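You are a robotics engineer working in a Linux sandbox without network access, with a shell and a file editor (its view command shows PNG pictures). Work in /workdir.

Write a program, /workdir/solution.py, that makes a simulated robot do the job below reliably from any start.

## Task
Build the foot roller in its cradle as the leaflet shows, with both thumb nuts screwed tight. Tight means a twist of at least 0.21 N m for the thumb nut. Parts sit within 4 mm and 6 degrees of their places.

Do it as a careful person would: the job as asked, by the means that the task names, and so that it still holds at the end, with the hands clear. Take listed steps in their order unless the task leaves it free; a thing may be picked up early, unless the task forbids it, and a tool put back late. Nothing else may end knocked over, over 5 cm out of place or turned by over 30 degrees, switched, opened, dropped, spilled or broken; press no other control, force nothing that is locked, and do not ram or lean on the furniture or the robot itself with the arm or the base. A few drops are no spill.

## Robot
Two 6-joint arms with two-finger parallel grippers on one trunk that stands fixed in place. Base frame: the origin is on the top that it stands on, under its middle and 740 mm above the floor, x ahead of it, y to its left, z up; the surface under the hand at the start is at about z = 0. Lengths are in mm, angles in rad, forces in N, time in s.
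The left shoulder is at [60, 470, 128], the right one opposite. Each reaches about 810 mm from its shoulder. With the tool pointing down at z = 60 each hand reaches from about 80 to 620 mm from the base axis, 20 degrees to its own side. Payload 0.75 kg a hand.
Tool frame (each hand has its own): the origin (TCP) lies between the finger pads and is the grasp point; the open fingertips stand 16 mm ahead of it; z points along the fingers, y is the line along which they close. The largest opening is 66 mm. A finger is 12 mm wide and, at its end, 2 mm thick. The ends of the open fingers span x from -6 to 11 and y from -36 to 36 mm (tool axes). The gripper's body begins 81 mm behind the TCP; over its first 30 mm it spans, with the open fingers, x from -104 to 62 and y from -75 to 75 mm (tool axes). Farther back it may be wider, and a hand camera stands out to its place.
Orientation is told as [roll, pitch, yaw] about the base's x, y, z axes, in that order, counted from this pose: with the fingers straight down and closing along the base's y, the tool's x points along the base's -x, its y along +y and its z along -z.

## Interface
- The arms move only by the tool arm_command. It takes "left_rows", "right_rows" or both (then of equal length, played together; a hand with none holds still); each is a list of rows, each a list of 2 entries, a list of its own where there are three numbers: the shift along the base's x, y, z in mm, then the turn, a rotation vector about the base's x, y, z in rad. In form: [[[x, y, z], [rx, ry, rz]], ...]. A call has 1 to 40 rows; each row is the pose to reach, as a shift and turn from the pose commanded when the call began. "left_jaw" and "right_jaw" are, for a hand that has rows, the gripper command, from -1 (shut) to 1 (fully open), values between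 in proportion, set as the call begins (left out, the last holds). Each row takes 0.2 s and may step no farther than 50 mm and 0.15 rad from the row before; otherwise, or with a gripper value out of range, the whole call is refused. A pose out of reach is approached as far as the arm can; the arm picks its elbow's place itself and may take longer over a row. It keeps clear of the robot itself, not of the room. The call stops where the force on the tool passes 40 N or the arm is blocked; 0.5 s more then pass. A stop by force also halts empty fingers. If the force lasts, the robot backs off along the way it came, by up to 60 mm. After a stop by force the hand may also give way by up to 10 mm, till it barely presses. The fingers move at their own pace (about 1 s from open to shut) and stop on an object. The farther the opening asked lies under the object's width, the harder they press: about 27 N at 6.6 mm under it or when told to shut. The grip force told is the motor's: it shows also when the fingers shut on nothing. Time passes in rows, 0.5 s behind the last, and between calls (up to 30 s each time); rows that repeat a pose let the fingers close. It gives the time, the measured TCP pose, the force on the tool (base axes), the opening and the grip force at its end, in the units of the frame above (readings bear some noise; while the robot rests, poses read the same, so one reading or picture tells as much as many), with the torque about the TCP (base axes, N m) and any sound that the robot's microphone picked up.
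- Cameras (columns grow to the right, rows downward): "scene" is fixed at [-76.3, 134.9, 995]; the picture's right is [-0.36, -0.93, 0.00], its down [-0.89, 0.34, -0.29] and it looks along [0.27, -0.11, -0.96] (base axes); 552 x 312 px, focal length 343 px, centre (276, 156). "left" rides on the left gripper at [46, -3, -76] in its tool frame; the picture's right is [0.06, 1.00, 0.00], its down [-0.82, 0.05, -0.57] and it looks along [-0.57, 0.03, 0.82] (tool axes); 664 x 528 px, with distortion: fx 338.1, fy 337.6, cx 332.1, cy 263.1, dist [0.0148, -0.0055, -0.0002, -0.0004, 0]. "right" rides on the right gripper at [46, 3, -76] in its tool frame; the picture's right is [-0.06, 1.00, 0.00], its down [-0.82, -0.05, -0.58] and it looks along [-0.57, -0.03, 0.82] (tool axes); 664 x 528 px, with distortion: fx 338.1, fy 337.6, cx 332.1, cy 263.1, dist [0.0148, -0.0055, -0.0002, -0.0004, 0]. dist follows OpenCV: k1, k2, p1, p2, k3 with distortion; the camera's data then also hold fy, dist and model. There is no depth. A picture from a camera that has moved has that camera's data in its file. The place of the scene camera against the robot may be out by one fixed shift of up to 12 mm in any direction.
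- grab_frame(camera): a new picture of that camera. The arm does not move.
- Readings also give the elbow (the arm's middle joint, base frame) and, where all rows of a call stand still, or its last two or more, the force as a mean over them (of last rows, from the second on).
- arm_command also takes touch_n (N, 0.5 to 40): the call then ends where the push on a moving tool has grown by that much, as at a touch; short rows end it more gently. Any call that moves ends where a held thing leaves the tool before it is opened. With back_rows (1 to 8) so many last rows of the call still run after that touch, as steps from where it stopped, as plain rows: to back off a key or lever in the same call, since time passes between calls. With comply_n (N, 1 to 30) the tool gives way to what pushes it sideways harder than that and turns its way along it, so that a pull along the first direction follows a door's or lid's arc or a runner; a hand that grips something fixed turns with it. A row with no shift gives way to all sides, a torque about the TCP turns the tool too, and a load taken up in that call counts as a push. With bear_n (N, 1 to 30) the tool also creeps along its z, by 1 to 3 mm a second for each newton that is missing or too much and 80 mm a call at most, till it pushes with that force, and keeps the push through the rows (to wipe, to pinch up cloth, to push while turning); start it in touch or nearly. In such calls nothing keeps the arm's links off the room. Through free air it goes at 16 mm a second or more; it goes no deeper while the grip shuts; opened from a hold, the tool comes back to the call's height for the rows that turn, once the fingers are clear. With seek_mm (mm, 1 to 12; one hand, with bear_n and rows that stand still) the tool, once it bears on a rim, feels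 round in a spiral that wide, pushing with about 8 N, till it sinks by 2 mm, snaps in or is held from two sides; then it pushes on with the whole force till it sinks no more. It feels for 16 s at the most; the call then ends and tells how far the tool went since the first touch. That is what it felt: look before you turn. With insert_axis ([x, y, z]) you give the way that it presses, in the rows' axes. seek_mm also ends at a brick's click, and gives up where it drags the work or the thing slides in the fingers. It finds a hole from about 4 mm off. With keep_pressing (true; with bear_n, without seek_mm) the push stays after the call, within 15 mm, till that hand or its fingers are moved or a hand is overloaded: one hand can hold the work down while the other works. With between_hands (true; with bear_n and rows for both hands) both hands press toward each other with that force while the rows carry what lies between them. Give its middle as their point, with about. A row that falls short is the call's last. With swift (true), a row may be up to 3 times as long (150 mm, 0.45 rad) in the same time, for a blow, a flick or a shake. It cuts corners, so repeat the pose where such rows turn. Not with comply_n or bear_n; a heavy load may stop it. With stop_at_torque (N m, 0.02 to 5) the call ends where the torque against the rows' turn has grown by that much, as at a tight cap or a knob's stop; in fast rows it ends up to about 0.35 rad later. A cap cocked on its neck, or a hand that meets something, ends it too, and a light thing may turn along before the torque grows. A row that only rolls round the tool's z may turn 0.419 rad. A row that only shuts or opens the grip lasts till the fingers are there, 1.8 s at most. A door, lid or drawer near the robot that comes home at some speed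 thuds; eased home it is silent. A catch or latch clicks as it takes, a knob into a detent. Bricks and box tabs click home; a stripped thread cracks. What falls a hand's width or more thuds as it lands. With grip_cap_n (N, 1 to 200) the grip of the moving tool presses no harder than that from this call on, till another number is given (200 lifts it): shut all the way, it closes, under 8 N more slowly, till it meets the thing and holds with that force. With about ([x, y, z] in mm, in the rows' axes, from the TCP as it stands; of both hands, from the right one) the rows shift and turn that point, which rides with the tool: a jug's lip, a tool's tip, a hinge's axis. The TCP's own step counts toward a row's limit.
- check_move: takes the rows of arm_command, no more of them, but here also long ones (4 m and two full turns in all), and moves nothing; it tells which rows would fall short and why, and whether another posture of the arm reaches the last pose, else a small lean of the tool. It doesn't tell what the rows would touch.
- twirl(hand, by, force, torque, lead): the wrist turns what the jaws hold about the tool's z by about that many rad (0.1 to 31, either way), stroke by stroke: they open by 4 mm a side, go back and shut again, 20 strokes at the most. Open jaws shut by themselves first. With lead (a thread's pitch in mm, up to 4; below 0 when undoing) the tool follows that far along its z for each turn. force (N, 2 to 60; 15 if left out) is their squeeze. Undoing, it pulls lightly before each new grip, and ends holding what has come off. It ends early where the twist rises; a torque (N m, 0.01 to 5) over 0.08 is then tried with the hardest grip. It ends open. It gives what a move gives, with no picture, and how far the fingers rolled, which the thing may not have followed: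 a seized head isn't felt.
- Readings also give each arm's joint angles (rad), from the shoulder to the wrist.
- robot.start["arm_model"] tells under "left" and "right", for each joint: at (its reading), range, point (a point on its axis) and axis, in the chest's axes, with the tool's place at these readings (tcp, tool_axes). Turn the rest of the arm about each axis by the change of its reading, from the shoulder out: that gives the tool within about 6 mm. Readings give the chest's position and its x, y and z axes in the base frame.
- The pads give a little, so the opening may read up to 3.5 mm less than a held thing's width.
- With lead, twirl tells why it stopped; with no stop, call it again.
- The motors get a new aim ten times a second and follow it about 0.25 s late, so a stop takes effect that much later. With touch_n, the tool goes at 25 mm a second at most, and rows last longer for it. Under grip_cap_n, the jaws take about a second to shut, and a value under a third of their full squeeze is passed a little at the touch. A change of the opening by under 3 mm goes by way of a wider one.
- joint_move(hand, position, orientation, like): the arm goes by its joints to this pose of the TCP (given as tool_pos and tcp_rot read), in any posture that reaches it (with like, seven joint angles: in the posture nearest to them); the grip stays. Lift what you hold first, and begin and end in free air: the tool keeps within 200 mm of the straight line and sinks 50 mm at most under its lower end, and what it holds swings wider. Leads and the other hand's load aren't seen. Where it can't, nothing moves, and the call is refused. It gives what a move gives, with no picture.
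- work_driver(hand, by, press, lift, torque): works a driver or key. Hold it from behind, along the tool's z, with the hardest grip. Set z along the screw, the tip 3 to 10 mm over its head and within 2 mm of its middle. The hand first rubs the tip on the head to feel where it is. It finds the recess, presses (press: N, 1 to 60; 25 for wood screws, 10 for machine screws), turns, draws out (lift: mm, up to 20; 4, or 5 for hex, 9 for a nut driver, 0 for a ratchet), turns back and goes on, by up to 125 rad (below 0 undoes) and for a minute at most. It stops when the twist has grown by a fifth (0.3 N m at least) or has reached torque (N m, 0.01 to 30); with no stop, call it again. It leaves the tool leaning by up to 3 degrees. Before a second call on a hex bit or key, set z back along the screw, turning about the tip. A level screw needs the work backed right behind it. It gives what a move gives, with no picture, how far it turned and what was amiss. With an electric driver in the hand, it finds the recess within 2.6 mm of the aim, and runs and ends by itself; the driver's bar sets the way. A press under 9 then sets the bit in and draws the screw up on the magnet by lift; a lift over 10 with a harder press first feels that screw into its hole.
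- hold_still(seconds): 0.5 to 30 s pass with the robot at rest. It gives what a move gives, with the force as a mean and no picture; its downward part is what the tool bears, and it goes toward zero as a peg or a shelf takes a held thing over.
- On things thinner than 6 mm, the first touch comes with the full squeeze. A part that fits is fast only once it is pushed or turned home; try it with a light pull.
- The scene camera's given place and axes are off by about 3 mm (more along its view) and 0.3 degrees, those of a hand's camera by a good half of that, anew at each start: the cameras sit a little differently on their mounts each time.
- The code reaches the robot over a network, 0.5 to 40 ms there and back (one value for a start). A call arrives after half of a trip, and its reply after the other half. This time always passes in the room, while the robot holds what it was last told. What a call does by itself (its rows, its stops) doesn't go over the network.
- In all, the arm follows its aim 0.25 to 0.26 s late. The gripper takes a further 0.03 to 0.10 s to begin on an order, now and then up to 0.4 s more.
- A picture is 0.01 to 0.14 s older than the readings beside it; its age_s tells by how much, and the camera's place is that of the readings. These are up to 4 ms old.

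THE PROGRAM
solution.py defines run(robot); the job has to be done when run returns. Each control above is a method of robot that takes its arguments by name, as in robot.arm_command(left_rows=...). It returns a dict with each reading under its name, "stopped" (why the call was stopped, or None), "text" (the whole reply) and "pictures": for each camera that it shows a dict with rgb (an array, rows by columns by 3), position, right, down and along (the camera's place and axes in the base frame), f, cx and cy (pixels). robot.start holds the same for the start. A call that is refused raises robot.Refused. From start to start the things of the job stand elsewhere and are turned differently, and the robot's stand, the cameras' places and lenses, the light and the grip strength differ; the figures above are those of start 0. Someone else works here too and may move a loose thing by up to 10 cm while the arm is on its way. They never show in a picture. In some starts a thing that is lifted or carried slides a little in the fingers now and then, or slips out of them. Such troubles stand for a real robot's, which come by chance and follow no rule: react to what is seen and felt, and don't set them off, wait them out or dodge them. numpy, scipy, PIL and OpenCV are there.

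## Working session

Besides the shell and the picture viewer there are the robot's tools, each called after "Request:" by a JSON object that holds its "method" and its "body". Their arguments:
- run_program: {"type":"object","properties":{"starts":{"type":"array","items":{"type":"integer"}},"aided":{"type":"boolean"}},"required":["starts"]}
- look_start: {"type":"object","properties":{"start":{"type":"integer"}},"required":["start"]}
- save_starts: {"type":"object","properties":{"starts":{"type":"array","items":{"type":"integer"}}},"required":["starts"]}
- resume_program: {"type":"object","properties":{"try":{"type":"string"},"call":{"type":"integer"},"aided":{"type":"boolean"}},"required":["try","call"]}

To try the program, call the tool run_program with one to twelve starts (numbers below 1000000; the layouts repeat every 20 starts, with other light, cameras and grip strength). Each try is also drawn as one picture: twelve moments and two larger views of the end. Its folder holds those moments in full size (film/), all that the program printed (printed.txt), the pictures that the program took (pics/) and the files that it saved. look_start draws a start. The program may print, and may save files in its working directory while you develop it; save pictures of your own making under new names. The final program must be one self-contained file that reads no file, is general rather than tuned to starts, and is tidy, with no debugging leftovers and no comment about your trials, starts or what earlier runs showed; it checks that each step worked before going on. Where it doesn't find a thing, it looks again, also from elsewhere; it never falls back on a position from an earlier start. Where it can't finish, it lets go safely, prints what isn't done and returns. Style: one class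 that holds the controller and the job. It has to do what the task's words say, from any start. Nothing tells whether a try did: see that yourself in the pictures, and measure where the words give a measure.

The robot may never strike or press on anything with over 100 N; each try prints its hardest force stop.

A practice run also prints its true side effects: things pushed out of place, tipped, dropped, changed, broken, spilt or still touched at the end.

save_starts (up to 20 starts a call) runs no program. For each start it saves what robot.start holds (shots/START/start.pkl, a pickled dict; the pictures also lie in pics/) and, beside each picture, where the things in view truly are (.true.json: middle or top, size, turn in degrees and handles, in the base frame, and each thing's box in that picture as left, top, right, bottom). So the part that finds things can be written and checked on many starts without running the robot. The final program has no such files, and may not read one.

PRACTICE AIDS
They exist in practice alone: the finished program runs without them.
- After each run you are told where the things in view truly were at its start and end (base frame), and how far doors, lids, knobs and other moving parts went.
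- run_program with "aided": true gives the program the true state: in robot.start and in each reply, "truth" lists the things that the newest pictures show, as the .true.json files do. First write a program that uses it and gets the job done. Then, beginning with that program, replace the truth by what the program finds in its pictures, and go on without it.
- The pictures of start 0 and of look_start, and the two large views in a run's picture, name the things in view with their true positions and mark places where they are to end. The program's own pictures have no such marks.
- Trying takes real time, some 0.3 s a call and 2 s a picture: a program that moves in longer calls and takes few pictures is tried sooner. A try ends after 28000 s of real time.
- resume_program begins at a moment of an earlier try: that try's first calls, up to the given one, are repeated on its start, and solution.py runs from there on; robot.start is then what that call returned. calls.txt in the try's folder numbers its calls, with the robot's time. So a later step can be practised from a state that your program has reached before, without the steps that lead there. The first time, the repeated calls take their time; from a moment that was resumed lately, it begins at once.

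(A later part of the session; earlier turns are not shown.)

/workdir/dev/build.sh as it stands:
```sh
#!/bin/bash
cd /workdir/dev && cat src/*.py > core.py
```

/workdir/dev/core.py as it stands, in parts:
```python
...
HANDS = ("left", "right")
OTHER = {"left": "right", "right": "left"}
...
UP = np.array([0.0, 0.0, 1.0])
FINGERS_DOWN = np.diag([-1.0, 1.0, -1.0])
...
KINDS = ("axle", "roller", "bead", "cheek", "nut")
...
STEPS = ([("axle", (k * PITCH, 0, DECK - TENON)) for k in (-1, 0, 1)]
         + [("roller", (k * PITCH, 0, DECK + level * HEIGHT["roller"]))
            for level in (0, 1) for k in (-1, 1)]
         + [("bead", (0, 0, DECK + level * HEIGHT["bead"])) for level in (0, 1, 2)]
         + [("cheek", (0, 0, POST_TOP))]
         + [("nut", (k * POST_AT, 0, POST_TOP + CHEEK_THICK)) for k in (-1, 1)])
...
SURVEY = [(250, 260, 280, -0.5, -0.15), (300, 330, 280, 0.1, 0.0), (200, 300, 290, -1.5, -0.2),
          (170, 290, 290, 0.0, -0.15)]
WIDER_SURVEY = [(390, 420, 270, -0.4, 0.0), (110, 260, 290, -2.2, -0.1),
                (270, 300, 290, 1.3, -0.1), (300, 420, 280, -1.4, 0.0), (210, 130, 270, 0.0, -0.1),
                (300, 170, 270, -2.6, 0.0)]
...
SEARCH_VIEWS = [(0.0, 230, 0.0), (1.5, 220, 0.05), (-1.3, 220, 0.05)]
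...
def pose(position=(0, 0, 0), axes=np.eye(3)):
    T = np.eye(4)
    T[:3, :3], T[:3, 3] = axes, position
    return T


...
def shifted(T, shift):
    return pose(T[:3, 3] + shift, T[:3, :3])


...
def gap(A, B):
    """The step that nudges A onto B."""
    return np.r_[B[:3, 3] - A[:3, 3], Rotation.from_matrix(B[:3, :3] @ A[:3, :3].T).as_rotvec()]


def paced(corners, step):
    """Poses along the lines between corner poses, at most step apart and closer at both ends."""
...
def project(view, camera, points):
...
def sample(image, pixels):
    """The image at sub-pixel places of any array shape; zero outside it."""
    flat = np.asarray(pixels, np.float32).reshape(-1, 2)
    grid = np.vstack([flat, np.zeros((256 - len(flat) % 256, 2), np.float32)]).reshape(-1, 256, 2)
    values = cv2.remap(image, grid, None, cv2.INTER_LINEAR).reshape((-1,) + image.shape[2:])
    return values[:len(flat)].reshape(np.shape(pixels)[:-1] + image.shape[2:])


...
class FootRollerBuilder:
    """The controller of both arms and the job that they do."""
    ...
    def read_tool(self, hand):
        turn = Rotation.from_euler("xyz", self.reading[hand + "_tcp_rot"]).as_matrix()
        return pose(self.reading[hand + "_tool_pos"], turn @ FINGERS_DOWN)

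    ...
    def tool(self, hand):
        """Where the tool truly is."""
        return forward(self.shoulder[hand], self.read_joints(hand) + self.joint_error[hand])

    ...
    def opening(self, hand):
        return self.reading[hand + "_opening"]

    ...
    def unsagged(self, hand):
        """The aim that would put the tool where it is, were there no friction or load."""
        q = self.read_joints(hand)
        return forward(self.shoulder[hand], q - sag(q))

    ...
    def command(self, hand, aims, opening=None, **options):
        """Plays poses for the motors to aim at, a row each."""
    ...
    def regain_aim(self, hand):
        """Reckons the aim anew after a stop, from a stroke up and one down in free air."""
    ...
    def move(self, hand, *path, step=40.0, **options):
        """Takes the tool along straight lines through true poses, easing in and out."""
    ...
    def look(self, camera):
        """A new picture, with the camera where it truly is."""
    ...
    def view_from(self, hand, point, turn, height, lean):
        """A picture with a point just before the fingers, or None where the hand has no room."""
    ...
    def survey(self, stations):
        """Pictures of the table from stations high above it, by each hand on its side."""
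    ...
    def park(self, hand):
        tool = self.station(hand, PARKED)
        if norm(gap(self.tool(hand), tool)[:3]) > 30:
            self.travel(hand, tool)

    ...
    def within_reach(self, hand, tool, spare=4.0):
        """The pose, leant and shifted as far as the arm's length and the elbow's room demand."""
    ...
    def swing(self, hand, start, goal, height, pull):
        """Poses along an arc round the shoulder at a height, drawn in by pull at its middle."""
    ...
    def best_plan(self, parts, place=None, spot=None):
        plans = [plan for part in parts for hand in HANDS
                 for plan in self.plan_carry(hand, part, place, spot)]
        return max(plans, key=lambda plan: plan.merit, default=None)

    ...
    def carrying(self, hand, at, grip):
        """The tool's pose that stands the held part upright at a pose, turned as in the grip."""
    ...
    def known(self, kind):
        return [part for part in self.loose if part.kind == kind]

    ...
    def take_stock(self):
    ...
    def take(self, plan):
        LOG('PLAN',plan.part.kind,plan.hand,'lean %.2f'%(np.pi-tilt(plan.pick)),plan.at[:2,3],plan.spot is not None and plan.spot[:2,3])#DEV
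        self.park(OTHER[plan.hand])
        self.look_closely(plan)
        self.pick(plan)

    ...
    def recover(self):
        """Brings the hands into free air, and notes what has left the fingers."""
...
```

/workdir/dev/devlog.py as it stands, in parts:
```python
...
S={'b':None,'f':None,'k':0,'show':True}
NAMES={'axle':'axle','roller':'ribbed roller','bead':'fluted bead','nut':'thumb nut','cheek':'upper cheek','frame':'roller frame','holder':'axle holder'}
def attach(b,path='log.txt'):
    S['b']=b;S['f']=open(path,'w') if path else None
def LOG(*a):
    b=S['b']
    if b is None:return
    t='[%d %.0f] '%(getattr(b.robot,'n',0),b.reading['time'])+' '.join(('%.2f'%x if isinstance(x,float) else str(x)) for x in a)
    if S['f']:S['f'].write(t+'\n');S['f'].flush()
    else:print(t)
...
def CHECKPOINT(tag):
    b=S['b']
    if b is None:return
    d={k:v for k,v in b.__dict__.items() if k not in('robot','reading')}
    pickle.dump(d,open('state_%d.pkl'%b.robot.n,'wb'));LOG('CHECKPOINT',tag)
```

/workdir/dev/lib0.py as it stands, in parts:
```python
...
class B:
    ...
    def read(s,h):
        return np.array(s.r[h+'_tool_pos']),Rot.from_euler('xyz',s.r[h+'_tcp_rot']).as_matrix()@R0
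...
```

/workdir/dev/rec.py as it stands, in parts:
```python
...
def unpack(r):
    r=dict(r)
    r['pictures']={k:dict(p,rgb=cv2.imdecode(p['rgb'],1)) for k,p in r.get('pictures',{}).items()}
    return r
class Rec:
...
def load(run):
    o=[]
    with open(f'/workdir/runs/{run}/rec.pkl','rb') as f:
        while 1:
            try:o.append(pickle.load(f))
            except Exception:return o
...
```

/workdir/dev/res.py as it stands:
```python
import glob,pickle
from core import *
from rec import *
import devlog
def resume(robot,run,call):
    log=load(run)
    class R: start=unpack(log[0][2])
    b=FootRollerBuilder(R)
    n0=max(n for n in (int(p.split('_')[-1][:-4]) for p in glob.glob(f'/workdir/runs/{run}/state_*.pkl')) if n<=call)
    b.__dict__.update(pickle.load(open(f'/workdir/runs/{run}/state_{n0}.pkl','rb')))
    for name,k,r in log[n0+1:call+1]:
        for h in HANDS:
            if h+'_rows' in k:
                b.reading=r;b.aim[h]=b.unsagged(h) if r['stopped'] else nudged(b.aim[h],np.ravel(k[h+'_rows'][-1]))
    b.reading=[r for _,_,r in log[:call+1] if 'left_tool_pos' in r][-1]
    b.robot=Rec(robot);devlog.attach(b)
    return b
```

```bash
cd /workdir/dev; cat > ../solution.py <<'EOF'
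import sys,os; sys.path.insert(0,'/workdir/dev')
from core import *
from rec import *
import devlog
from devlog import LOG
def lagtest(b,hand,tag):
    lags=[]
    for rise in (25,-25):
        b.command(hand, paced([b.aim[hand], shifted(b.aim[hand], rise * UP)], 10))
        lags.append(gap(b.aim[hand], b.unsagged(hand)))
    LOG('lag',tag,np.mean(lags,0)*[1,1,1,1e3,1e3,1e3])
def run(robot):
    R=Rec(robot)
    b=FootRollerBuilder(R);devlog.attach(b)
    rng=np.random.default_rng(int(abs(robot.start['left_tool_pos'][0])*10))
    b.take_stock();devlog.CHECKPOINT('stock')
    for hand in HANDS:
        lagtest(b,hand,'before')
        T=shifted(b.aim[hand],np.array([5,0,10.]))
        try:
            r=R.joint_move(hand=hand,position=T[:3,3].tolist(),orientation=Rotation.from_matrix(T[:3,:3]@FINGERS_DOWN).as_euler('xyz').tolist(),like=b.reading[hand+'_joint angles'])
            b.reading=r;b.aim[hand]=T
            LOG('jm',gap(T,b.read_tool(hand))*[1,1,1,1e3,1e3,1e3],gap(T,b.unsagged(hand))*[1,1,1,1e3,1e3,1e3],r['stopped'],r['text'].split('\n')[-1])
            lagtest(b,hand,'after')
        except robot.Refused as e:LOG('refused',e)
        if norm(gap(b.aim[hand], b.unsagged(hand))[:3])>8:b.regain_aim(hand)
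    kinds=['axle','roller','nut','bead','nut','cheek','roller','bead','axle']
    for kind in kinds:
        try:
            place=np.array([p for k,p in STEPS if k==kind][rng.integers(1 if kind=='cheek' else 2)],float)
            plan=b.best_plan(b.known(kind),place)
            if not plan:continue
            b.take(plan);hand=plan.hand
            goal=b.within_reach(hand,b.carrying(hand,b.frame@pose((place[0],0,165)),plan.put))
            start=b.tool(hand)
            path=b.swing(hand,start,goal,max(goal[2,3],210),0)
            k=max(1,int(len(path)*rng.uniform(.1,.55)))
            b.move(hand,*path[:k])
            b.move(hand,*path[k:],opening=b.opening(hand)+12)
            b.held[hand]=None
            R.hold_still(seconds=3)
            b.look(hand)
            LOG('DROPPED',kind,path[k][:3,3])
        except RuntimeError as e:
            LOG('SETBACK',e);b.recover()
    for hand in HANDS:b.park(hand)
    devlog.CHECKPOINT('dropped')
    b.look('scene')
    b.survey(SURVEY+WIDER_SURVEY)
    devlog.CHECKPOINT('surveyed')
    for point in [b.frame[:3, 3] + (x, 0, 0) for x in (90, -110)]:
        hand = "left" if point[1] > 0 else "right"
        b.park(OTHER[hand])
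        for angle in SEARCH_VIEWS:b.view_from(hand, point, *angle)
    devlog.CHECKPOINT('end')
EOF
./build.sh
```

```text
(no output)
```

Request:
{"method": "run_program", "body": {"starts": [0,2,3,5,6,7,8,10], "aided": true}}

```text
start 0: the program ran to its end; ended at 398 s after 226 calls; force stops 0; side effects: fr roller1 on the floor; picture: runs/014_start0/film.png
truly, at the start (base frame, mm): upper cheek middle [390.0, -213.0, 7.0], turned 97.0 degrees; axle middle [409.0, 277.0, 69.0], turned -88.0 degrees; axle middle [410.0, 232.0, 69.0], turned -88.0 degrees; axle middle [411.0, 187.0, 69.0], turned -88.0 degrees; ribbed roller middle [135.0, 80.0, 25.0], turned -159.0 degrees; ribbed roller middle [287.0, 241.0, 25.0], turned 100.0 degrees; ribbed roller middle [205.0, 318.0, 25.0], turned -134.0 degrees; ribbed roller middle [391.0, 67.0, 25.0], turned 2.0 degrees; fluted bead middle [300.0, -217.0, 16.0], turned -37.0 degrees; fluted bead middle [412.0, -70.0, 16.0], turned 108.0 degrees; fluted bead middle [181.0, -60.0, 16.0], turned -124.0 degrees; thumb nut middle [104.0, -233.0, 11.0], turned 43.0 degrees; thumb nut middle [231.0, -322.0, 11.0], turned 63.0 degrees; roller frame middle [280.0, 30.0, 81.0], turned -90.0 degrees; axle holder middle [410.0, 232.0, 18.0], turned -88.0 degrees; roller leaflet middle [568.0, 62.0, 133.0], turned -90.0 degrees
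truly, at the end (base frame, mm): upper cheek middle [394.0, -214.0, 7.0], turned 98.0 degrees; axle middle [406.0, 279.0, 69.0], turned -89.0 degrees; axle middle [254.0, 236.0, 6.0], turned -177.0 degrees; axle middle [403.0, 185.0, 68.0], turned -101.0 degrees; ribbed roller middle [4.0, 81.0, 19.0], turned -142.0 degrees; ribbed roller middle [205.0, 318.0, 25.0], turned -134.0 degrees; ribbed roller middle [391.0, 67.0, 25.0], turned 2.0 degrees; fluted bead middle [280.0, -167.0, 16.0], turned -38.0 degrees; fluted bead middle [412.0, -70.0, 16.0], turned 108.0 degrees; fluted bead middle [222.0, -182.0, 16.0], turned -67.0 degrees; thumb nut middle [146.0, -178.0, 11.0], turned 49.0 degrees; thumb nut middle [267.0, -243.0, 11.0], turned 66.0 degrees; roller frame middle [280.0, 30.0, 81.0], turned -90.0 degrees; axle holder middle [407.0, 234.0, 18.0], turned -89.0 degrees; roller leaflet middle [568.0, 62.0, 133.0], turned -90.0 degrees

start 2: the program ran to its end; ended at 365 s after 207 calls; force stops 0; side effects: none; picture: runs/014_start2/film.png
truly, at the start (base frame, mm): upper cheek middle [445.0, -357.0, 7.0], turned 74.0 degrees; axle middle [449.0, 269.0, 69.0], turned -88.0 degrees; axle middle [451.0, 224.0, 69.0], turned -88.0 degrees; axle middle [453.0, 179.0, 69.0], turned -88.0 degrees; ribbed roller middle [458.0, 372.0, 25.0], turned 63.0 degrees; ribbed roller middle [184.0, 202.0, 25.0], turned 115.0 degrees; ribbed roller middle [603.0, 248.0, 25.0], turned -69.0 degrees; ribbed roller middle [320.0, 218.0, 25.0], turned 156.0 degrees; fluted bead middle [154.0, -208.0, 16.0], turned -160.0 degrees; fluted bead middle [204.0, -44.0, 16.0], turned -160.0 degrees; fluted bead middle [459.0, -111.0, 16.0], turned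 -150.0 degrees; thumb nut middle [310.0, -334.0, 11.0], turned -123.0 degrees; thumb nut middle [436.0, -8.0, 11.0], turned 126.0 degrees; roller frame middle [330.0, -20.0, 81.0], turned -90.0 degrees; axle holder middle [451.0, 224.0, 18.0], turned -88.0 degrees; roller leaflet middle [615.0, -62.0, 133.0], turned -92.0 degrees
truly, at the end (base frame, mm): upper cheek middle [447.0, -314.0, 7.0], turned 77.0 degrees; axle middle [377.0, 282.0, 6.0], turned -175.0 degrees; axle middle [374.0, 179.0, 6.0], turned 140.0 degrees; axle middle [449.0, 181.0, 69.0], turned -86.0 degrees; ribbed roller middle [458.0, 372.0, 25.0], turned 63.0 degrees; ribbed roller middle [345.0, 251.0, 19.0], turned 117.0 degrees; ribbed roller middle [171.0, 139.0, 19.0], turned 104.0 degrees; fluted bead middle [245.0, -139.0, 19.0], turned -95.0 degrees; fluted bead middle [204.0, -44.0, 16.0], turned -160.0 degrees; fluted bead middle [395.0, 38.0, 19.0], turned -162.0 degrees; thumb nut middle [310.0, -334.0, 11.0], turned -123.0 degrees; thumb nut middle [434.0, -3.0, 11.0], turned 132.0 degrees; roller frame middle [330.0, -20.0, 81.0], turned -90.0 degrees; axle holder middle [446.0, 226.0, 18.0], turned -86.0 degrees; roller leaflet middle [615.0, -62.0, 133.0], turned -92.0 degrees

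start 3: the program ran to its end; ended at 380 s after 213 calls; force stops 0; side effects: none; picture: runs/014_start3/film.png
truly, at the start (base frame, mm): upper cheek middle [314.0, -298.0, 7.0], turned -87.0 degrees; axle middle [257.0, 224.0, 69.0], turned -108.0 degrees; axle middle [243.0, 181.0, 69.0], turned -108.0 degrees; axle middle [229.0, 138.0, 69.0], turned -108.0 degrees; ribbed roller middle [266.0, 23.0, 25.0], turned 90.0 degrees; ribbed roller middle [98.0, 106.0, 25.0], turned -99.0 degrees; ribbed roller middle [26.0, 249.0, 25.0], turned 84.0 degrees; ribbed roller middle [147.0, 234.0, 25.0], turned 55.0 degrees; fluted bead middle [287.0, -94.0, 16.0], turned 160.0 degrees; fluted bead middle [227.0, -372.0, 16.0], turned 150.0 degrees; fluted bead middle [234.0, -269.0, 16.0], turned 98.0 degrees; thumb nut middle [167.0, -303.0, 11.0], turned -23.0 degrees; thumb nut middle [226.0, -491.0, 11.0], turned -75.0 degrees; axle holder middle [243.0, 181.0, 18.0], turned -108.0 degrees; large dark block middle [197.0, 754.0, 10.0], turned -100.0 degrees; roller leaflet middle [463.0, -69.0, 133.0], turned -89.0 degrees
truly, at the end (base frame, mm): upper cheek middle [281.0, -187.0, 26.0], turned -98.0 degrees; axle middle [292.0, 194.0, 6.0], turned 161.0 degrees; axle middle [237.0, 77.0, 29.0], turned -79.0 degrees; axle middle [225.0, 142.0, 69.0], turned -105.0 degrees; ribbed roller middle [19.0, 93.0, 25.0], turned -108.0 degrees; ribbed roller middle [26.0, 249.0, 25.0], turned 84.0 degrees; ribbed roller middle [147.0, 234.0, 25.0], turned 55.0 degrees; fluted bead middle [209.0, -362.0, 19.0], turned 144.0 degrees; fluted bead middle [223.0, -262.0, 16.0], turned 96.0 degrees; thumb nut middle [90.0, -294.0, 11.0],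 turned 26.0 degrees; thumb nut middle [70.0, -316.0, 15.0], turned -83.0 degrees; roller frame middle [180.0, -70.0, 81.0], turned -90.0 degrees; axle holder middle [237.0, 185.0, 18.0], turned -106.0 degrees; roller leaflet middle [463.0, -69.0, 133.0], turned -89.0 degrees

start 5: the program ran to its end; ended at 358 s after 206 calls; force stops 0; side effects: none; picture: runs/014_start5/film.png
truly, at the start (base frame, mm): upper cheek middle [416.0, -297.0, 7.0], turned -167.0 degrees; axle middle [410.0, 311.0, 69.0], turned -96.0 degrees; axle middle [405.0, 266.0, 69.0], turned -96.0 degrees; axle middle [401.0, 221.0, 69.0], turned -96.0 degrees; ribbed roller middle [370.0, 109.0, 25.0], turned -180.0 degrees; ribbed roller middle [157.0, 220.0, 25.0], turned 115.0 degrees; ribbed roller middle [328.0, 218.0, 25.0], turned -72.0 degrees; ribbed roller middle [290.0, 397.0, 25.0], turned -150.0 degrees; fluted bead middle [359.0, -137.0, 16.0], turned -62.0 degrees; fluted bead middle [407.0, 22.0, 16.0], turned -23.0 degrees; fluted bead middle [21.0, -179.0, 16.0], turned -34.0 degrees; thumb nut middle [172.0, -278.0, 11.0], turned -46.0 degrees; thumb nut middle [221.0, -216.0, 11.0], turned 0.0 degrees; roller frame middle [280.0, 30.0, 81.0], turned -90.0 degrees; axle holder middle [406.0, 266.0, 18.0], turned -96.0 degrees; roller leaflet middle [565.0, 59.0, 133.0], turned -87.0 degrees
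truly, at the end (base frame, mm): upper cheek middle [413.0, -296.0, 7.0], turned -166.0 degrees; axle middle [406.0, 313.0, 69.0], turned -96.0 degrees; axle middle [388.0, 123.0, 6.0], turned 41.0 degrees; axle middle [377.0, 167.0, 28.0], turned -154.0 degrees; ribbed roller middle [369.0, 107.0, 25.0], turned -180.0 degrees; ribbed roller middle [189.0, -47.0, 19.0], turned 179.0 degrees; ribbed roller middle [328.0, 219.0, 25.0], turned -72.0 degrees; ribbed roller middle [311.0, 308.0, 19.0], turned 177.0 degrees; fluted bead middle [359.0, -137.0, 16.0], turned -62.0 degrees; fluted bead middle [21.0, -179.0, 16.0], turned -34.0 degrees; thumb nut middle [172.0, -278.0, 11.0], turned -46.0 degrees; thumb nut middle [281.0, -220.0, 11.0], turned 3.0 degrees; roller frame middle [280.0, 30.0, 81.0], turned -90.0 degrees; axle holder middle [401.0, 268.0, 18.0], turned -96.0 degrees; roller leaflet middle [565.0, 59.0, 133.0], turned -87.0 degrees

start 6: the program ran to its end; ended at 374 s after 216 calls; force stops 0; side effects: none; picture: runs/014_start6/film.png
truly, at the start (base frame, mm): upper cheek middle [437.0, -430.0, 7.0], turned 31.0 degrees; axle middle [404.0, 297.0, 69.0], turned -80.0 degrees; axle middle [412.0, 253.0, 69.0], turned -80.0 degrees; axle middle [421.0, 208.0, 69.0], turned -80.0 degrees; ribbed roller middle [174.0, 101.0, 25.0], turned 146.0 degrees; ribbed roller middle [409.0, 128.0, 25.0], turned -162.0 degrees; ribbed roller middle [526.0, 343.0, 25.0], turned -106.0 degrees; ribbed roller middle [249.0, 281.0, 25.0], turned 26.0 degrees; fluted bead middle [443.0, -6.0, 16.0], turned -25.0 degrees; fluted bead middle [207.0, -401.0, 16.0], turned 133.0 degrees; fluted bead middle [433.0, -224.0, 16.0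], turned 35.0 degrees; thumb nut middle [58.0, -110.0, 11.0], turned -136.0 degrees; thumb nut middle [314.0, -283.0, 11.0], turned -10.0 degrees; roller frame middle [330.0, -20.0, 81.0], turned -90.0 degrees; axle holder middle [412.0, 253.0, 18.0], turned -80.0 degrees; roller leaflet middle [603.0, -117.0, 133.0], turned -96.0 degrees
truly, at the end (base frame, mm): upper cheek middle [438.0, -274.0, 7.0], turned 70.0 degrees; axle middle [350.0, 201.0, 6.0], turned -125.0 degrees; axle middle [358.0, 76.0, 41.0], turned 40.0 degrees; axle middle [417.0, 212.0, 69.0], turned -78.0 degrees; ribbed roller middle [53.0, 175.0, 19.0], turned 1.0 degrees; ribbed roller middle [411.0, 124.0, 25.0], turned -165.0 degrees; ribbed roller middle [526.0, 343.0, 25.0], turned -106.0 degrees; ribbed roller middle [247.0, 305.0, 19.0], turned -4.0 degrees; fluted bead middle [443.0, -6.0, 16.0], turned -25.0 degrees; fluted bead middle [226.0, -322.0, 19.0], turned -164.0 degrees; fluted bead middle [392.0, -109.0, 19.0], turned -66.0 degrees; thumb nut middle [58.0, -110.0, 11.0], turned -136.0 degrees; roller frame middle [330.0, -20.0, 81.0], turned -90.0 degrees; axle holder middle [408.0, 256.0, 18.0], turned -78.0 degrees; roller leaflet middle [604.0, -116.0, 133.0], turned -96.0 degrees

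start 7: the program ran to its end; ended at 380 s after 210 calls; force stops 0; side effects: none; picture: runs/014_start7/film.png
truly, at the start (base frame, mm): upper cheek middle [393.0, -199.0, 7.0], turned -109.0 degrees; axle middle [370.0, 323.0, 69.0], turned -113.0 degrees; axle middle [353.0, 281.0, 69.0], turned -113.0 degrees; axle middle [335.0, 240.0, 69.0], turned -113.0 degrees; ribbed roller middle [175.0, 109.0, 25.0], turned -89.0 degrees; ribbed roller middle [230.0, 299.0, 25.0], turned 120.0 degrees; ribbed roller middle [397.0, 70.0, 25.0], turned -129.0 degrees; fluted bead middle [292.0, -166.0, 16.0], turned -89.0 degrees; fluted bead middle [187.0, -235.0, 16.0], turned 64.0 degrees; fluted bead middle [262.0, -369.0, 16.0], turned 79.0 degrees; thumb nut middle [175.0, -355.0, 11.0], turned 81.0 degrees; thumb nut middle [187.0, -134.0, 11.0], turned 51.0 degrees; roller frame middle [280.0, 30.0, 81.0], turned -90.0 degrees; axle holder middle [353.0, 282.0, 18.0], turned -113.0 degrees; roller leaflet middle [566.0, 16.0, 133.0], turned -88.0 degrees
truly, at the end (base frame, mm): upper cheek middle [370.0, -115.0, 7.0], turned -99.0 degrees; axle middle [391.0, 201.0, 25.0], turned -108.0 degrees; axle middle [333.0, 247.0, 68.0], turned -100.0 degrees; ribbed roller middle [175.0, 109.0, 25.0], turned -89.0 degrees; ribbed roller middle [248.0, 315.0, 25.0], turned 93.0 degrees; ribbed roller middle [368.0, 86.0, 25.0], turned -140.0 degrees; fluted bead middle [237.0, -145.0, 16.0], turned 140.0 degrees; fluted bead middle [115.0, -236.0, 19.0], turned 13.0 degrees; fluted bead middle [262.0, -369.0, 16.0], turned 79.0 degrees; thumb nut middle [175.0, -355.0, 11.0], turned 81.0 degrees; thumb nut middle [197.0, -119.0,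 11.0], turned 56.0 degrees; roller frame middle [280.0, 30.0, 81.0], turned -90.0 degrees; axle holder middle [347.0, 286.0, 18.0], turned -114.0 degrees; roller leaflet middle [566.0, 16.0, 133.0], turned -88.0 degrees

start 8: the program ran to its end; ended at 390 s after 219 calls; force stops 0; side effects: none; picture: runs/014_start8/film.png
truly, at the start (base frame, mm): upper cheek middle [382.0, -230.0, 7.0], turned 90.0 degrees; axle middle [387.0, 352.0, 69.0], turned -94.0 degrees; axle middle [384.0, 307.0, 69.0], turned -94.0 degrees; axle middle [381.0, 262.0, 69.0], turned -94.0 degrees; ribbed roller middle [375.0, 116.0, 25.0], turned 174.0 degrees; ribbed roller middle [256.0, 220.0, 25.0], turned -54.0 degrees; ribbed roller middle [263.0, 396.0, 25.0], turned 166.0 degrees; ribbed roller middle [102.0, 91.0, 25.0], turned -87.0 degrees; fluted bead middle [389.0, -26.0, 16.0], turned -9.0 degrees; fluted bead middle [217.0, -192.0, 16.0], turned 65.0 degrees; fluted bead middle [272.0, -324.0, 16.0], turned -108.0 degrees; thumb nut middle [499.0, -306.0, 11.0], turned -106.0 degrees; roller frame middle [280.0, 30.0, 81.0], turned -90.0 degrees; axle holder middle [384.0, 307.0, 18.0], turned -94.0 degrees; roller leaflet middle [567.0, 52.0, 133.0], turned -87.0 degrees
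truly, at the end (base frame, mm): upper cheek middle [376.0, -169.0, 24.0], turned 94.0 degrees; axle middle [382.0, 354.0, 69.0], turned -96.0 degrees; axle middle [320.0, 194.0, 6.0], turned -168.0 degrees; axle middle [370.0, 262.0, 69.0], turned -84.0 degrees; ribbed roller middle [375.0, 116.0, 25.0], turned 174.0 degrees; ribbed roller middle [256.0, 220.0, 25.0], turned -54.0 degrees; ribbed roller middle [308.0, 378.0, 19.0], turned 162.0 degrees; ribbed roller middle [48.0, 244.0, 19.0], turned -157.0 degrees; fluted bead middle [397.0, -58.0, 16.0], turned -20.0 degrees; fluted bead middle [217.0, -192.0, 16.0], turned 65.0 degrees; fluted bead middle [295.0, -305.0, 16.0], turned -77.0 degrees; thumb nut middle [517.0, -296.0, 15.0], turned -63.0 degrees; roller frame middle [280.0, 30.0, 81.0], turned -90.0 degrees; axle holder middle [377.0, 310.0, 18.0], turned -96.0 degrees; roller leaflet middle [567.0, 52.0, 133.0], turned -87.0 degrees

start 10: the program ran to its end; ended at 384 s after 211 calls; force stops 0; side effects: none; picture: runs/014_start10/film.png
truly, at the start (base frame, mm): upper cheek middle [472.0, -303.0, 7.0], turned 1.0 degrees; axle middle [358.0, 263.0, 69.0], turned -63.0 degrees; axle middle [379.0, 223.0, 69.0], turned -63.0 degrees; axle middle [399.0, 183.0, 69.0], turned -63.0 degrees; ribbed roller middle [313.0, 378.0, 25.0], turned -147.0 degrees; ribbed roller middle [208.0, 129.0, 25.0], turned -24.0 degrees; ribbed roller middle [483.0, 407.0, 25.0], turned -142.0 degrees; ribbed roller middle [409.0, 52.0, 25.0], turned 15.0 degrees; fluted bead middle [343.0, -219.0, 16.0], turned 105.0 degrees; fluted bead middle [470.0, -2.0, 16.0], turned -179.0 degrees; thumb nut middle [232.0, -241.0, 11.0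], turned 157.0 degrees; thumb nut middle [158.0, -28.0, 11.0], turned 143.0 degrees; roller frame middle [330.0, -20.0, 81.0], turned -90.0 degrees; axle holder middle [379.0, 223.0, 18.0], turned -63.0 degrees; roller leaflet middle [621.0, -15.0, 133.0], turned -90.0 degrees
truly, at the end (base frame, mm): upper cheek middle [468.0, -390.0, 7.0], turned 5.0 degrees; axle middle [306.0, 309.0, 6.0], turned 155.0 degrees; axle middle [294.0, 156.0, 6.0], turned 112.0 degrees; axle middle [397.0, 185.0, 69.0], turned -62.0 degrees; ribbed roller middle [385.0, 340.0, 19.0], turned 161.0 degrees; ribbed roller middle [253.0, 80.0, 19.0], turned 16.0 degrees; ribbed roller middle [483.0, 407.0, 25.0], turned -142.0 degrees; ribbed roller middle [409.0, 52.0, 25.0], turned 15.0 degrees; fluted bead middle [92.0, -174.0, 19.0], turned 167.0 degrees; fluted bead middle [330.0, -316.0, 19.0], turned -178.0 degrees; fluted bead middle [470.0, -2.0, 16.0], turned -179.0 degrees; thumb nut middle [232.0, -241.0, 11.0], turned 156.0 degrees; thumb nut middle [157.0, -25.0, 11.0], turned 148.0 degrees; roller frame middle [330.0, -20.0, 81.0], turned -90.0 degrees; axle holder middle [375.0, 226.0, 18.0], turned -62.0 degrees; roller leaflet middle [621.0, -15.0, 133.0], turned -90.0 degrees
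```

```bash
cd /workdir/dev; grep -h "lag\|jm\|refused\|SETBACK" ../runs/014_start{0,2,3}/log.txt | cut -c1-250; python - <<'EOF'
from rec import *
ims=[]
for s in (0,2,3,5,6,7,8,10):
    L=load(f'014_start{s}')
    r=[r for n,k,r in L if n=='grab_frame' and k['camera']=='scene'][-1]
    ims.append(unpack(r)['pictures']['scene']['rgb'][...,::-1])
    if s==3:
        for t in r['truth']:print(t)
im=np.vstack([np.hstack(ims[i:i+2]) for i in range(0,8,2)])
cv2.imwrite('/workdir/pics/h.png',cv2.resize(im,None,fx=1.4,fy=1.4,interpolation=cv2.INTER_CUBIC))
EOF
```

```text
[46 97] lag before [ -0.32  -0.43   0.54  -0.21   0.08 -11.58]
[47 98] jm [-2.89 -0.22 -6.31  3.77 15.8  -8.57] [-2.61 -0.29 -1.84 -0.01  0.39 -8.58] None chest axes: [[1.0, 0.0, 0.0], [0.0, 1.0, 0.0], [0.0, 0.0, 1.0]]
[49 101] lag after [-0.14 -0.23 -1.01  0.85  2.03 -5.57]
[51 104] lag before [-0.23  0.77  0.03  1.28  0.37 12.74]
[52 105] jm [-2.62  1.11 -5.92 -3.83 14.38 12.81] [-2.33  1.18 -1.6  -0.25 -1.11 12.8 ] None chest axes: [[1.0, 0.0, 0.0], [0.0, 1.0, 0.0], [0.0, 0.0, 1.0]]
[54 108] lag after [-0.61  1.03 -0.68 -0.89  0.14 10.3 ]
[157 268] SETBACK the bead is not where it was
[46 98] lag before [ -0.92  -0.43  -0.91  -1.3    1.64 -10.5 ]
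[47 99] jm [-3.11 -1.13 -6.71  4.21 22.43 -7.97] [-2.83 -1.19 -2.23  0.97  6.94 -7.98] None chest axes: [[1.0, 0.0, 0.0], [0.0, 1.0, 0.0], [0.0, 0.0, 1.0]]
[49 102] lag after [-0.88  0.61 -0.17  1.52  5.56 -3.43]
[51 105] lag before [-0.71  0.8   1.1  -0.2  -0.96 10.31]
[52 106] jm [-3.03  0.53 -6.76 -5.33 16.55  9.81] [-2.68  0.62 -2.22 -1.38  1.07  9.8 ] None chest axes: [[1.0, 0.0, 0.0], [0.0, 1.0, 0.0], [0.0, 0.0, 1.0]]
[54 109] lag after [-0.73  0.05 -0.1  -1.31  0.99  3.3 ]
[46 99] lag before [-0.77 -1.34  0.71  0.84 -0.83 -9.53]
[47 100] jm [-2.86  0.01 -6.32  3.65 18.38 -0.5 ] [-2.56 -0.06 -1.87 -0.06  2.79 -0.51] None chest axes: [[1.0, 0.0, 0.0], [0.0, 1.0, 0.0], [0.0, 0.0, 1.0]]
[49 103] lag after [-0.23 -0.2  -1.39 -0.53  1.79  0.49]
[51 106] lag before [-0.1   0.38 -0.44 -5.07  6.08  4.51]
[52 106] jm [-2.73  0.12 -6.28 -8.05 17.68  2.54] [-2.45  0.19 -1.69 -4.04  2.    2.51] None chest axes: [[1.0, 0.0, 0.0], [0.0, 1.0, 0.0], [0.0, 0.0, 1.0]]
[54 109] lag after [ 0.11  0.53 -0.64 -3.24  4.54  3.03]
[142 249] SETBACK the bead is not where it was
{'name': 'upper cheek', 'centre': [281.0, -187.0, 26.0], 'size': [200.0, 48.0, 14.0], 'yaw': -98.0, 'tilt': 11, 'foot_top_z': [0.0, 53.0]}
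{'name': 'axle', 'centre': [292.0, 194.0, 6.0], 'size': [12.0, 12.0, 125.0], 'yaw': 161.0, 'tilt': 90, 'foot_top_z': [-1.0, 13.0]}
{'name': 'axle', 'centre': [225.0, 142.0, 69.0], 'size': [12.0, 12.0, 125.0], 'yaw': -105.0, 'tilt': 0, 'foot_top_z': [6.0, 131.0]}
{'name': 'ribbed roller', 'centre': [245.0, -91.0, 24.0], 'size': [37.0, 37.0, 49.0], 'yaw': -96.0, 'tilt': 105, 'foot_top_z': [-8.0, 56.0]}
{'name': 'ribbed roller', 'centre': [19.0, 93.0, 25.0], 'size': [37.0, 37.0, 49.0], 'yaw': -108.0, 'tilt': 180, 'foot_top_z': [0.0, 49.0]}
{'name': 'ribbed roller', 'centre': [26.0, 249.0, 25.0], 'size': [37.0, 37.0, 49.0], 'yaw': 84.0, 'tilt': 0, 'foot_top_z': [0.0, 49.0]}
{'name': 'ribbed roller', 'centre': [147.0, 234.0, 25.0], 'size': [37.0, 37.0, 49.0], 'yaw': 55.0, 'tilt': 0, 'foot_top_z': [0.0, 49.0]}
{'name': 'fluted bead', 'centre': [293.0, -101.0, 16.0], 'size': [37.0, 37.0, 33.0], 'yaw': 146.0, 'tilt': 0, 'foot_top_z': [0.0, 33.0]}
{'name': 'fluted bead', 'centre': [209.0, -362.0, 19.0], 'size': [37.0, 37.0, 33.0], 'yaw': 144.0, 'tilt': 90, 'foot_top_z': [-5.0, 43.0]}
{'name': 'fluted bead', 'centre': [223.0, -262.0, 16.0], 'size': [37.0, 37.0, 33.0], 'yaw': 96.0, 'tilt': 0, 'foot_top_z': [0.0, 33.0]}
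{'name': 'thumb nut', 'centre': [90.0, -294.0, 11.0], 'size': [30.0, 30.0, 21.0], 'yaw': 26.0, 'tilt': 180, 'foot_top_z': [0.0, 21.0]}
{'name': 'thumb nut', 'centre': [70.0, -316.0, 15.0], 'size': [30.0, 30.0, 21.0], 'yaw': -83.0, 'tilt': 90, 'foot_top_z': [-2.0, 32.0]}
{'name': 'axle holder', 'centre': [237.0, 185.0, 18.0], 'size': [150.0, 60.0, 36.0], 'yaw': -106.0, 'tilt': 0, 'foot_top_z': [0.0, 36.0]}
{'name': 'roller leaflet', 'centre': [463.0, -69.0, 133.0], 'size': [420.0, 193.0, 265.0], 'yaw': -89.0, 'tilt': 0, 'foot_top_z': [0.0, 265.0]}
{'name': 'roller frame', 'centre': [180.0, -70.0, 81.0], 'size': [200.0, 48.0, 137.0], 'yaw': -90.0, 'tilt': 0, 'foot_top_z': [12.0, 149.0]}
```

View /workdir/pics/h.png

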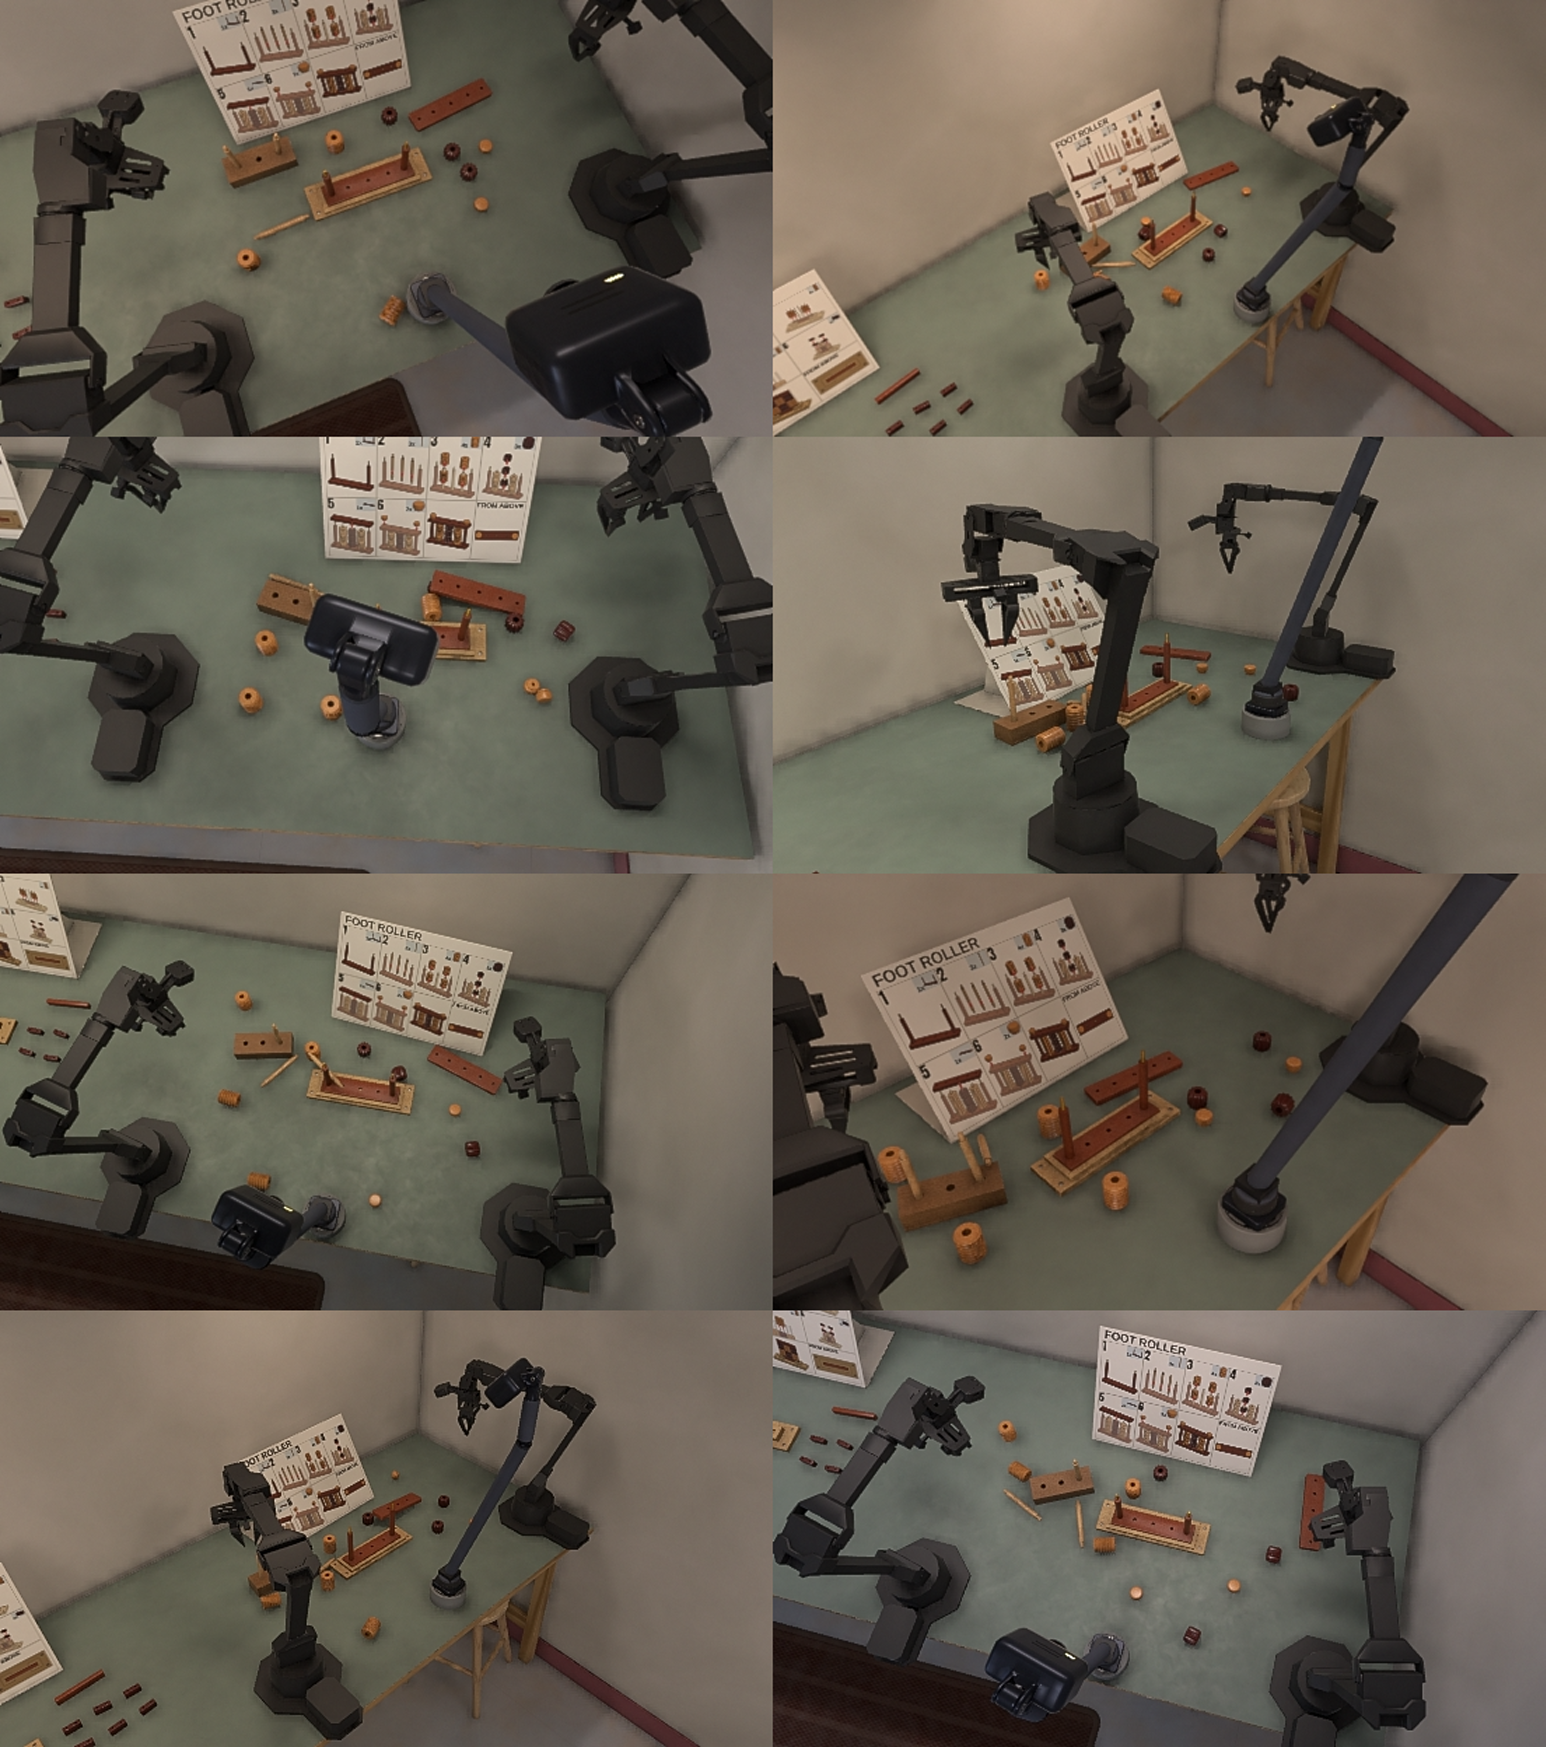

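```bash
cd /workdir/dev; cat > t30lib.py <<'EOF'
import os,re,pickle
from res import *
os.chdir('/tmp')
class D:
    start={};Refused=Exception
KN={v:k for k,v in devlog.NAMES.items()}
def setup(s,run='014'):
    run=f'{run}_start{s}'
    cp={m[1]:int(m[0]) for m in re.findall(r'\[(\d+) \d+\] CHECKPOINT (\w+)',open(f'/workdir/runs/{run}/log.txt').read())}
    L=load(run)
    b=resume(D,run,cp['dropped']);devlog.S['b']=None
    views=[];truth=[]
    class R:
        def grab_frame(s,camera):return s.r
    b.robot=R()
    for n in range(cp['dropped']+1,cp['end']+1):
        name,k,r=L[n]
        if 'left_tool_pos' in r:b.reading=r
        for t in r.get('truth') or []:
            if t['name'] in KN and KN[t['name']] in KINDS:
                truth=[u for u in truth if not(u['name']==t['name'] and norm(np.subtract(u['centre'],t['centre']))<12)]+[t]
        if name=='grab_frame' and k['camera']!='scene':
            b.robot.r=unpack(r);views.append(b.look(k['camera']))
    for t in truth:t['kind']=KN[t['name']]
    return b,views,truth
def crop(view,p,half=45,size=150):
    c=project(view,view.camera,np.array(p,float));d=norm(p-view.camera[:3,3]);h=half*338/d
    M=np.array([[2*h/size,0,c[0]-h],[0,2*h/size,c[1]-h]])
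    im=(view.light**(1/2.2)*255).astype(np.uint8)[...,::-1]
    return cv2.warpAffine(im,M,(size,size),flags=cv2.INTER_CUBIC|cv2.WARP_INVERSE_MAP),M
EOF
cat > t30.py <<'EOF'
from t30lib import *
rows=[]
for s in (0,2,3,5,6,7,8,10):
    b,views,truth=setup(s)
    print(s,[(t['kind'][0],t['tilt'],t['centre'][2]) for t in truth if t['tilt']>3])
    for t in truth:
        if t['kind']=='nut' and (t['tilt']>3 or s in(0,)):
            vs=sorted([v for v in views if sample(v.free,project(v,v.camera,np.array([t['centre']])))[0]>.99],key=lambda v:norm(t['centre']-v.camera[:3,3]))[:4]
            r=[crop(v,np.array(t['centre']),30)[0] for v in vs]
            r+=[r[0]*0]*(4-len(r))
            cv2.putText(r[0],f"{s} {t['tilt']}",(2,14),0,.5,(255,255,255))
            rows.append(np.hstack(r))
if len(rows)%2:rows.append(rows[0]*0)
cv2.imwrite('/workdir/pics/h.png',np.vstack([np.hstack(rows[i:i+2]) for i in range(0,len(rows),2)]))
EOF
python t30.py
```

```text
0 [('a', 90, 6.0), ('a', 9, 68.0), ('r', 90, 19.0)]
2 [('a', 90, 6.0), ('a', 90, 6.0), ('r', 90, 19.0), ('r', 90, 19.0), ('b', 90, 19.0), ('b', 90, 19.0)]
3 [('c', 11, 26.0), ('a', 90, 6.0), ('a', 65, 29.0), ('r', 105, 24.0), ('r', 180, 25.0), ('b', 90, 19.0), ('n', 180, 11.0), ('n', 90, 15.0)]
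5 [('a', 90, 6.0), ('a', 67, 28.0), ('r', 90, 19.0), ('r', 90, 19.0), ('b', 90, 19.0)]
6 [('a', 90, 6.0), ('a', 101, 41.0), ('r', 90, 19.0), ('r', 90, 19.0), ('b', 90, 19.0), ('b', 90, 19.0)]
7 [('a', 69, 25.0), ('a', 8, 68.0), ('b', 180, 16.0), ('b', 90, 19.0)]
8 [('a', 5, 69.0), ('n', 90, 15.0), ('c', 10, 24.0), ('a', 90, 6.0), ('r', 90, 19.0), ('r', 90, 19.0)]
10 [('a', 90, 6.0), ('a', 90, 6.0), ('r', 90, 19.0), ('r', 90, 19.0), ('b', 90, 19.0), ('b', 90, 19.0)]
```

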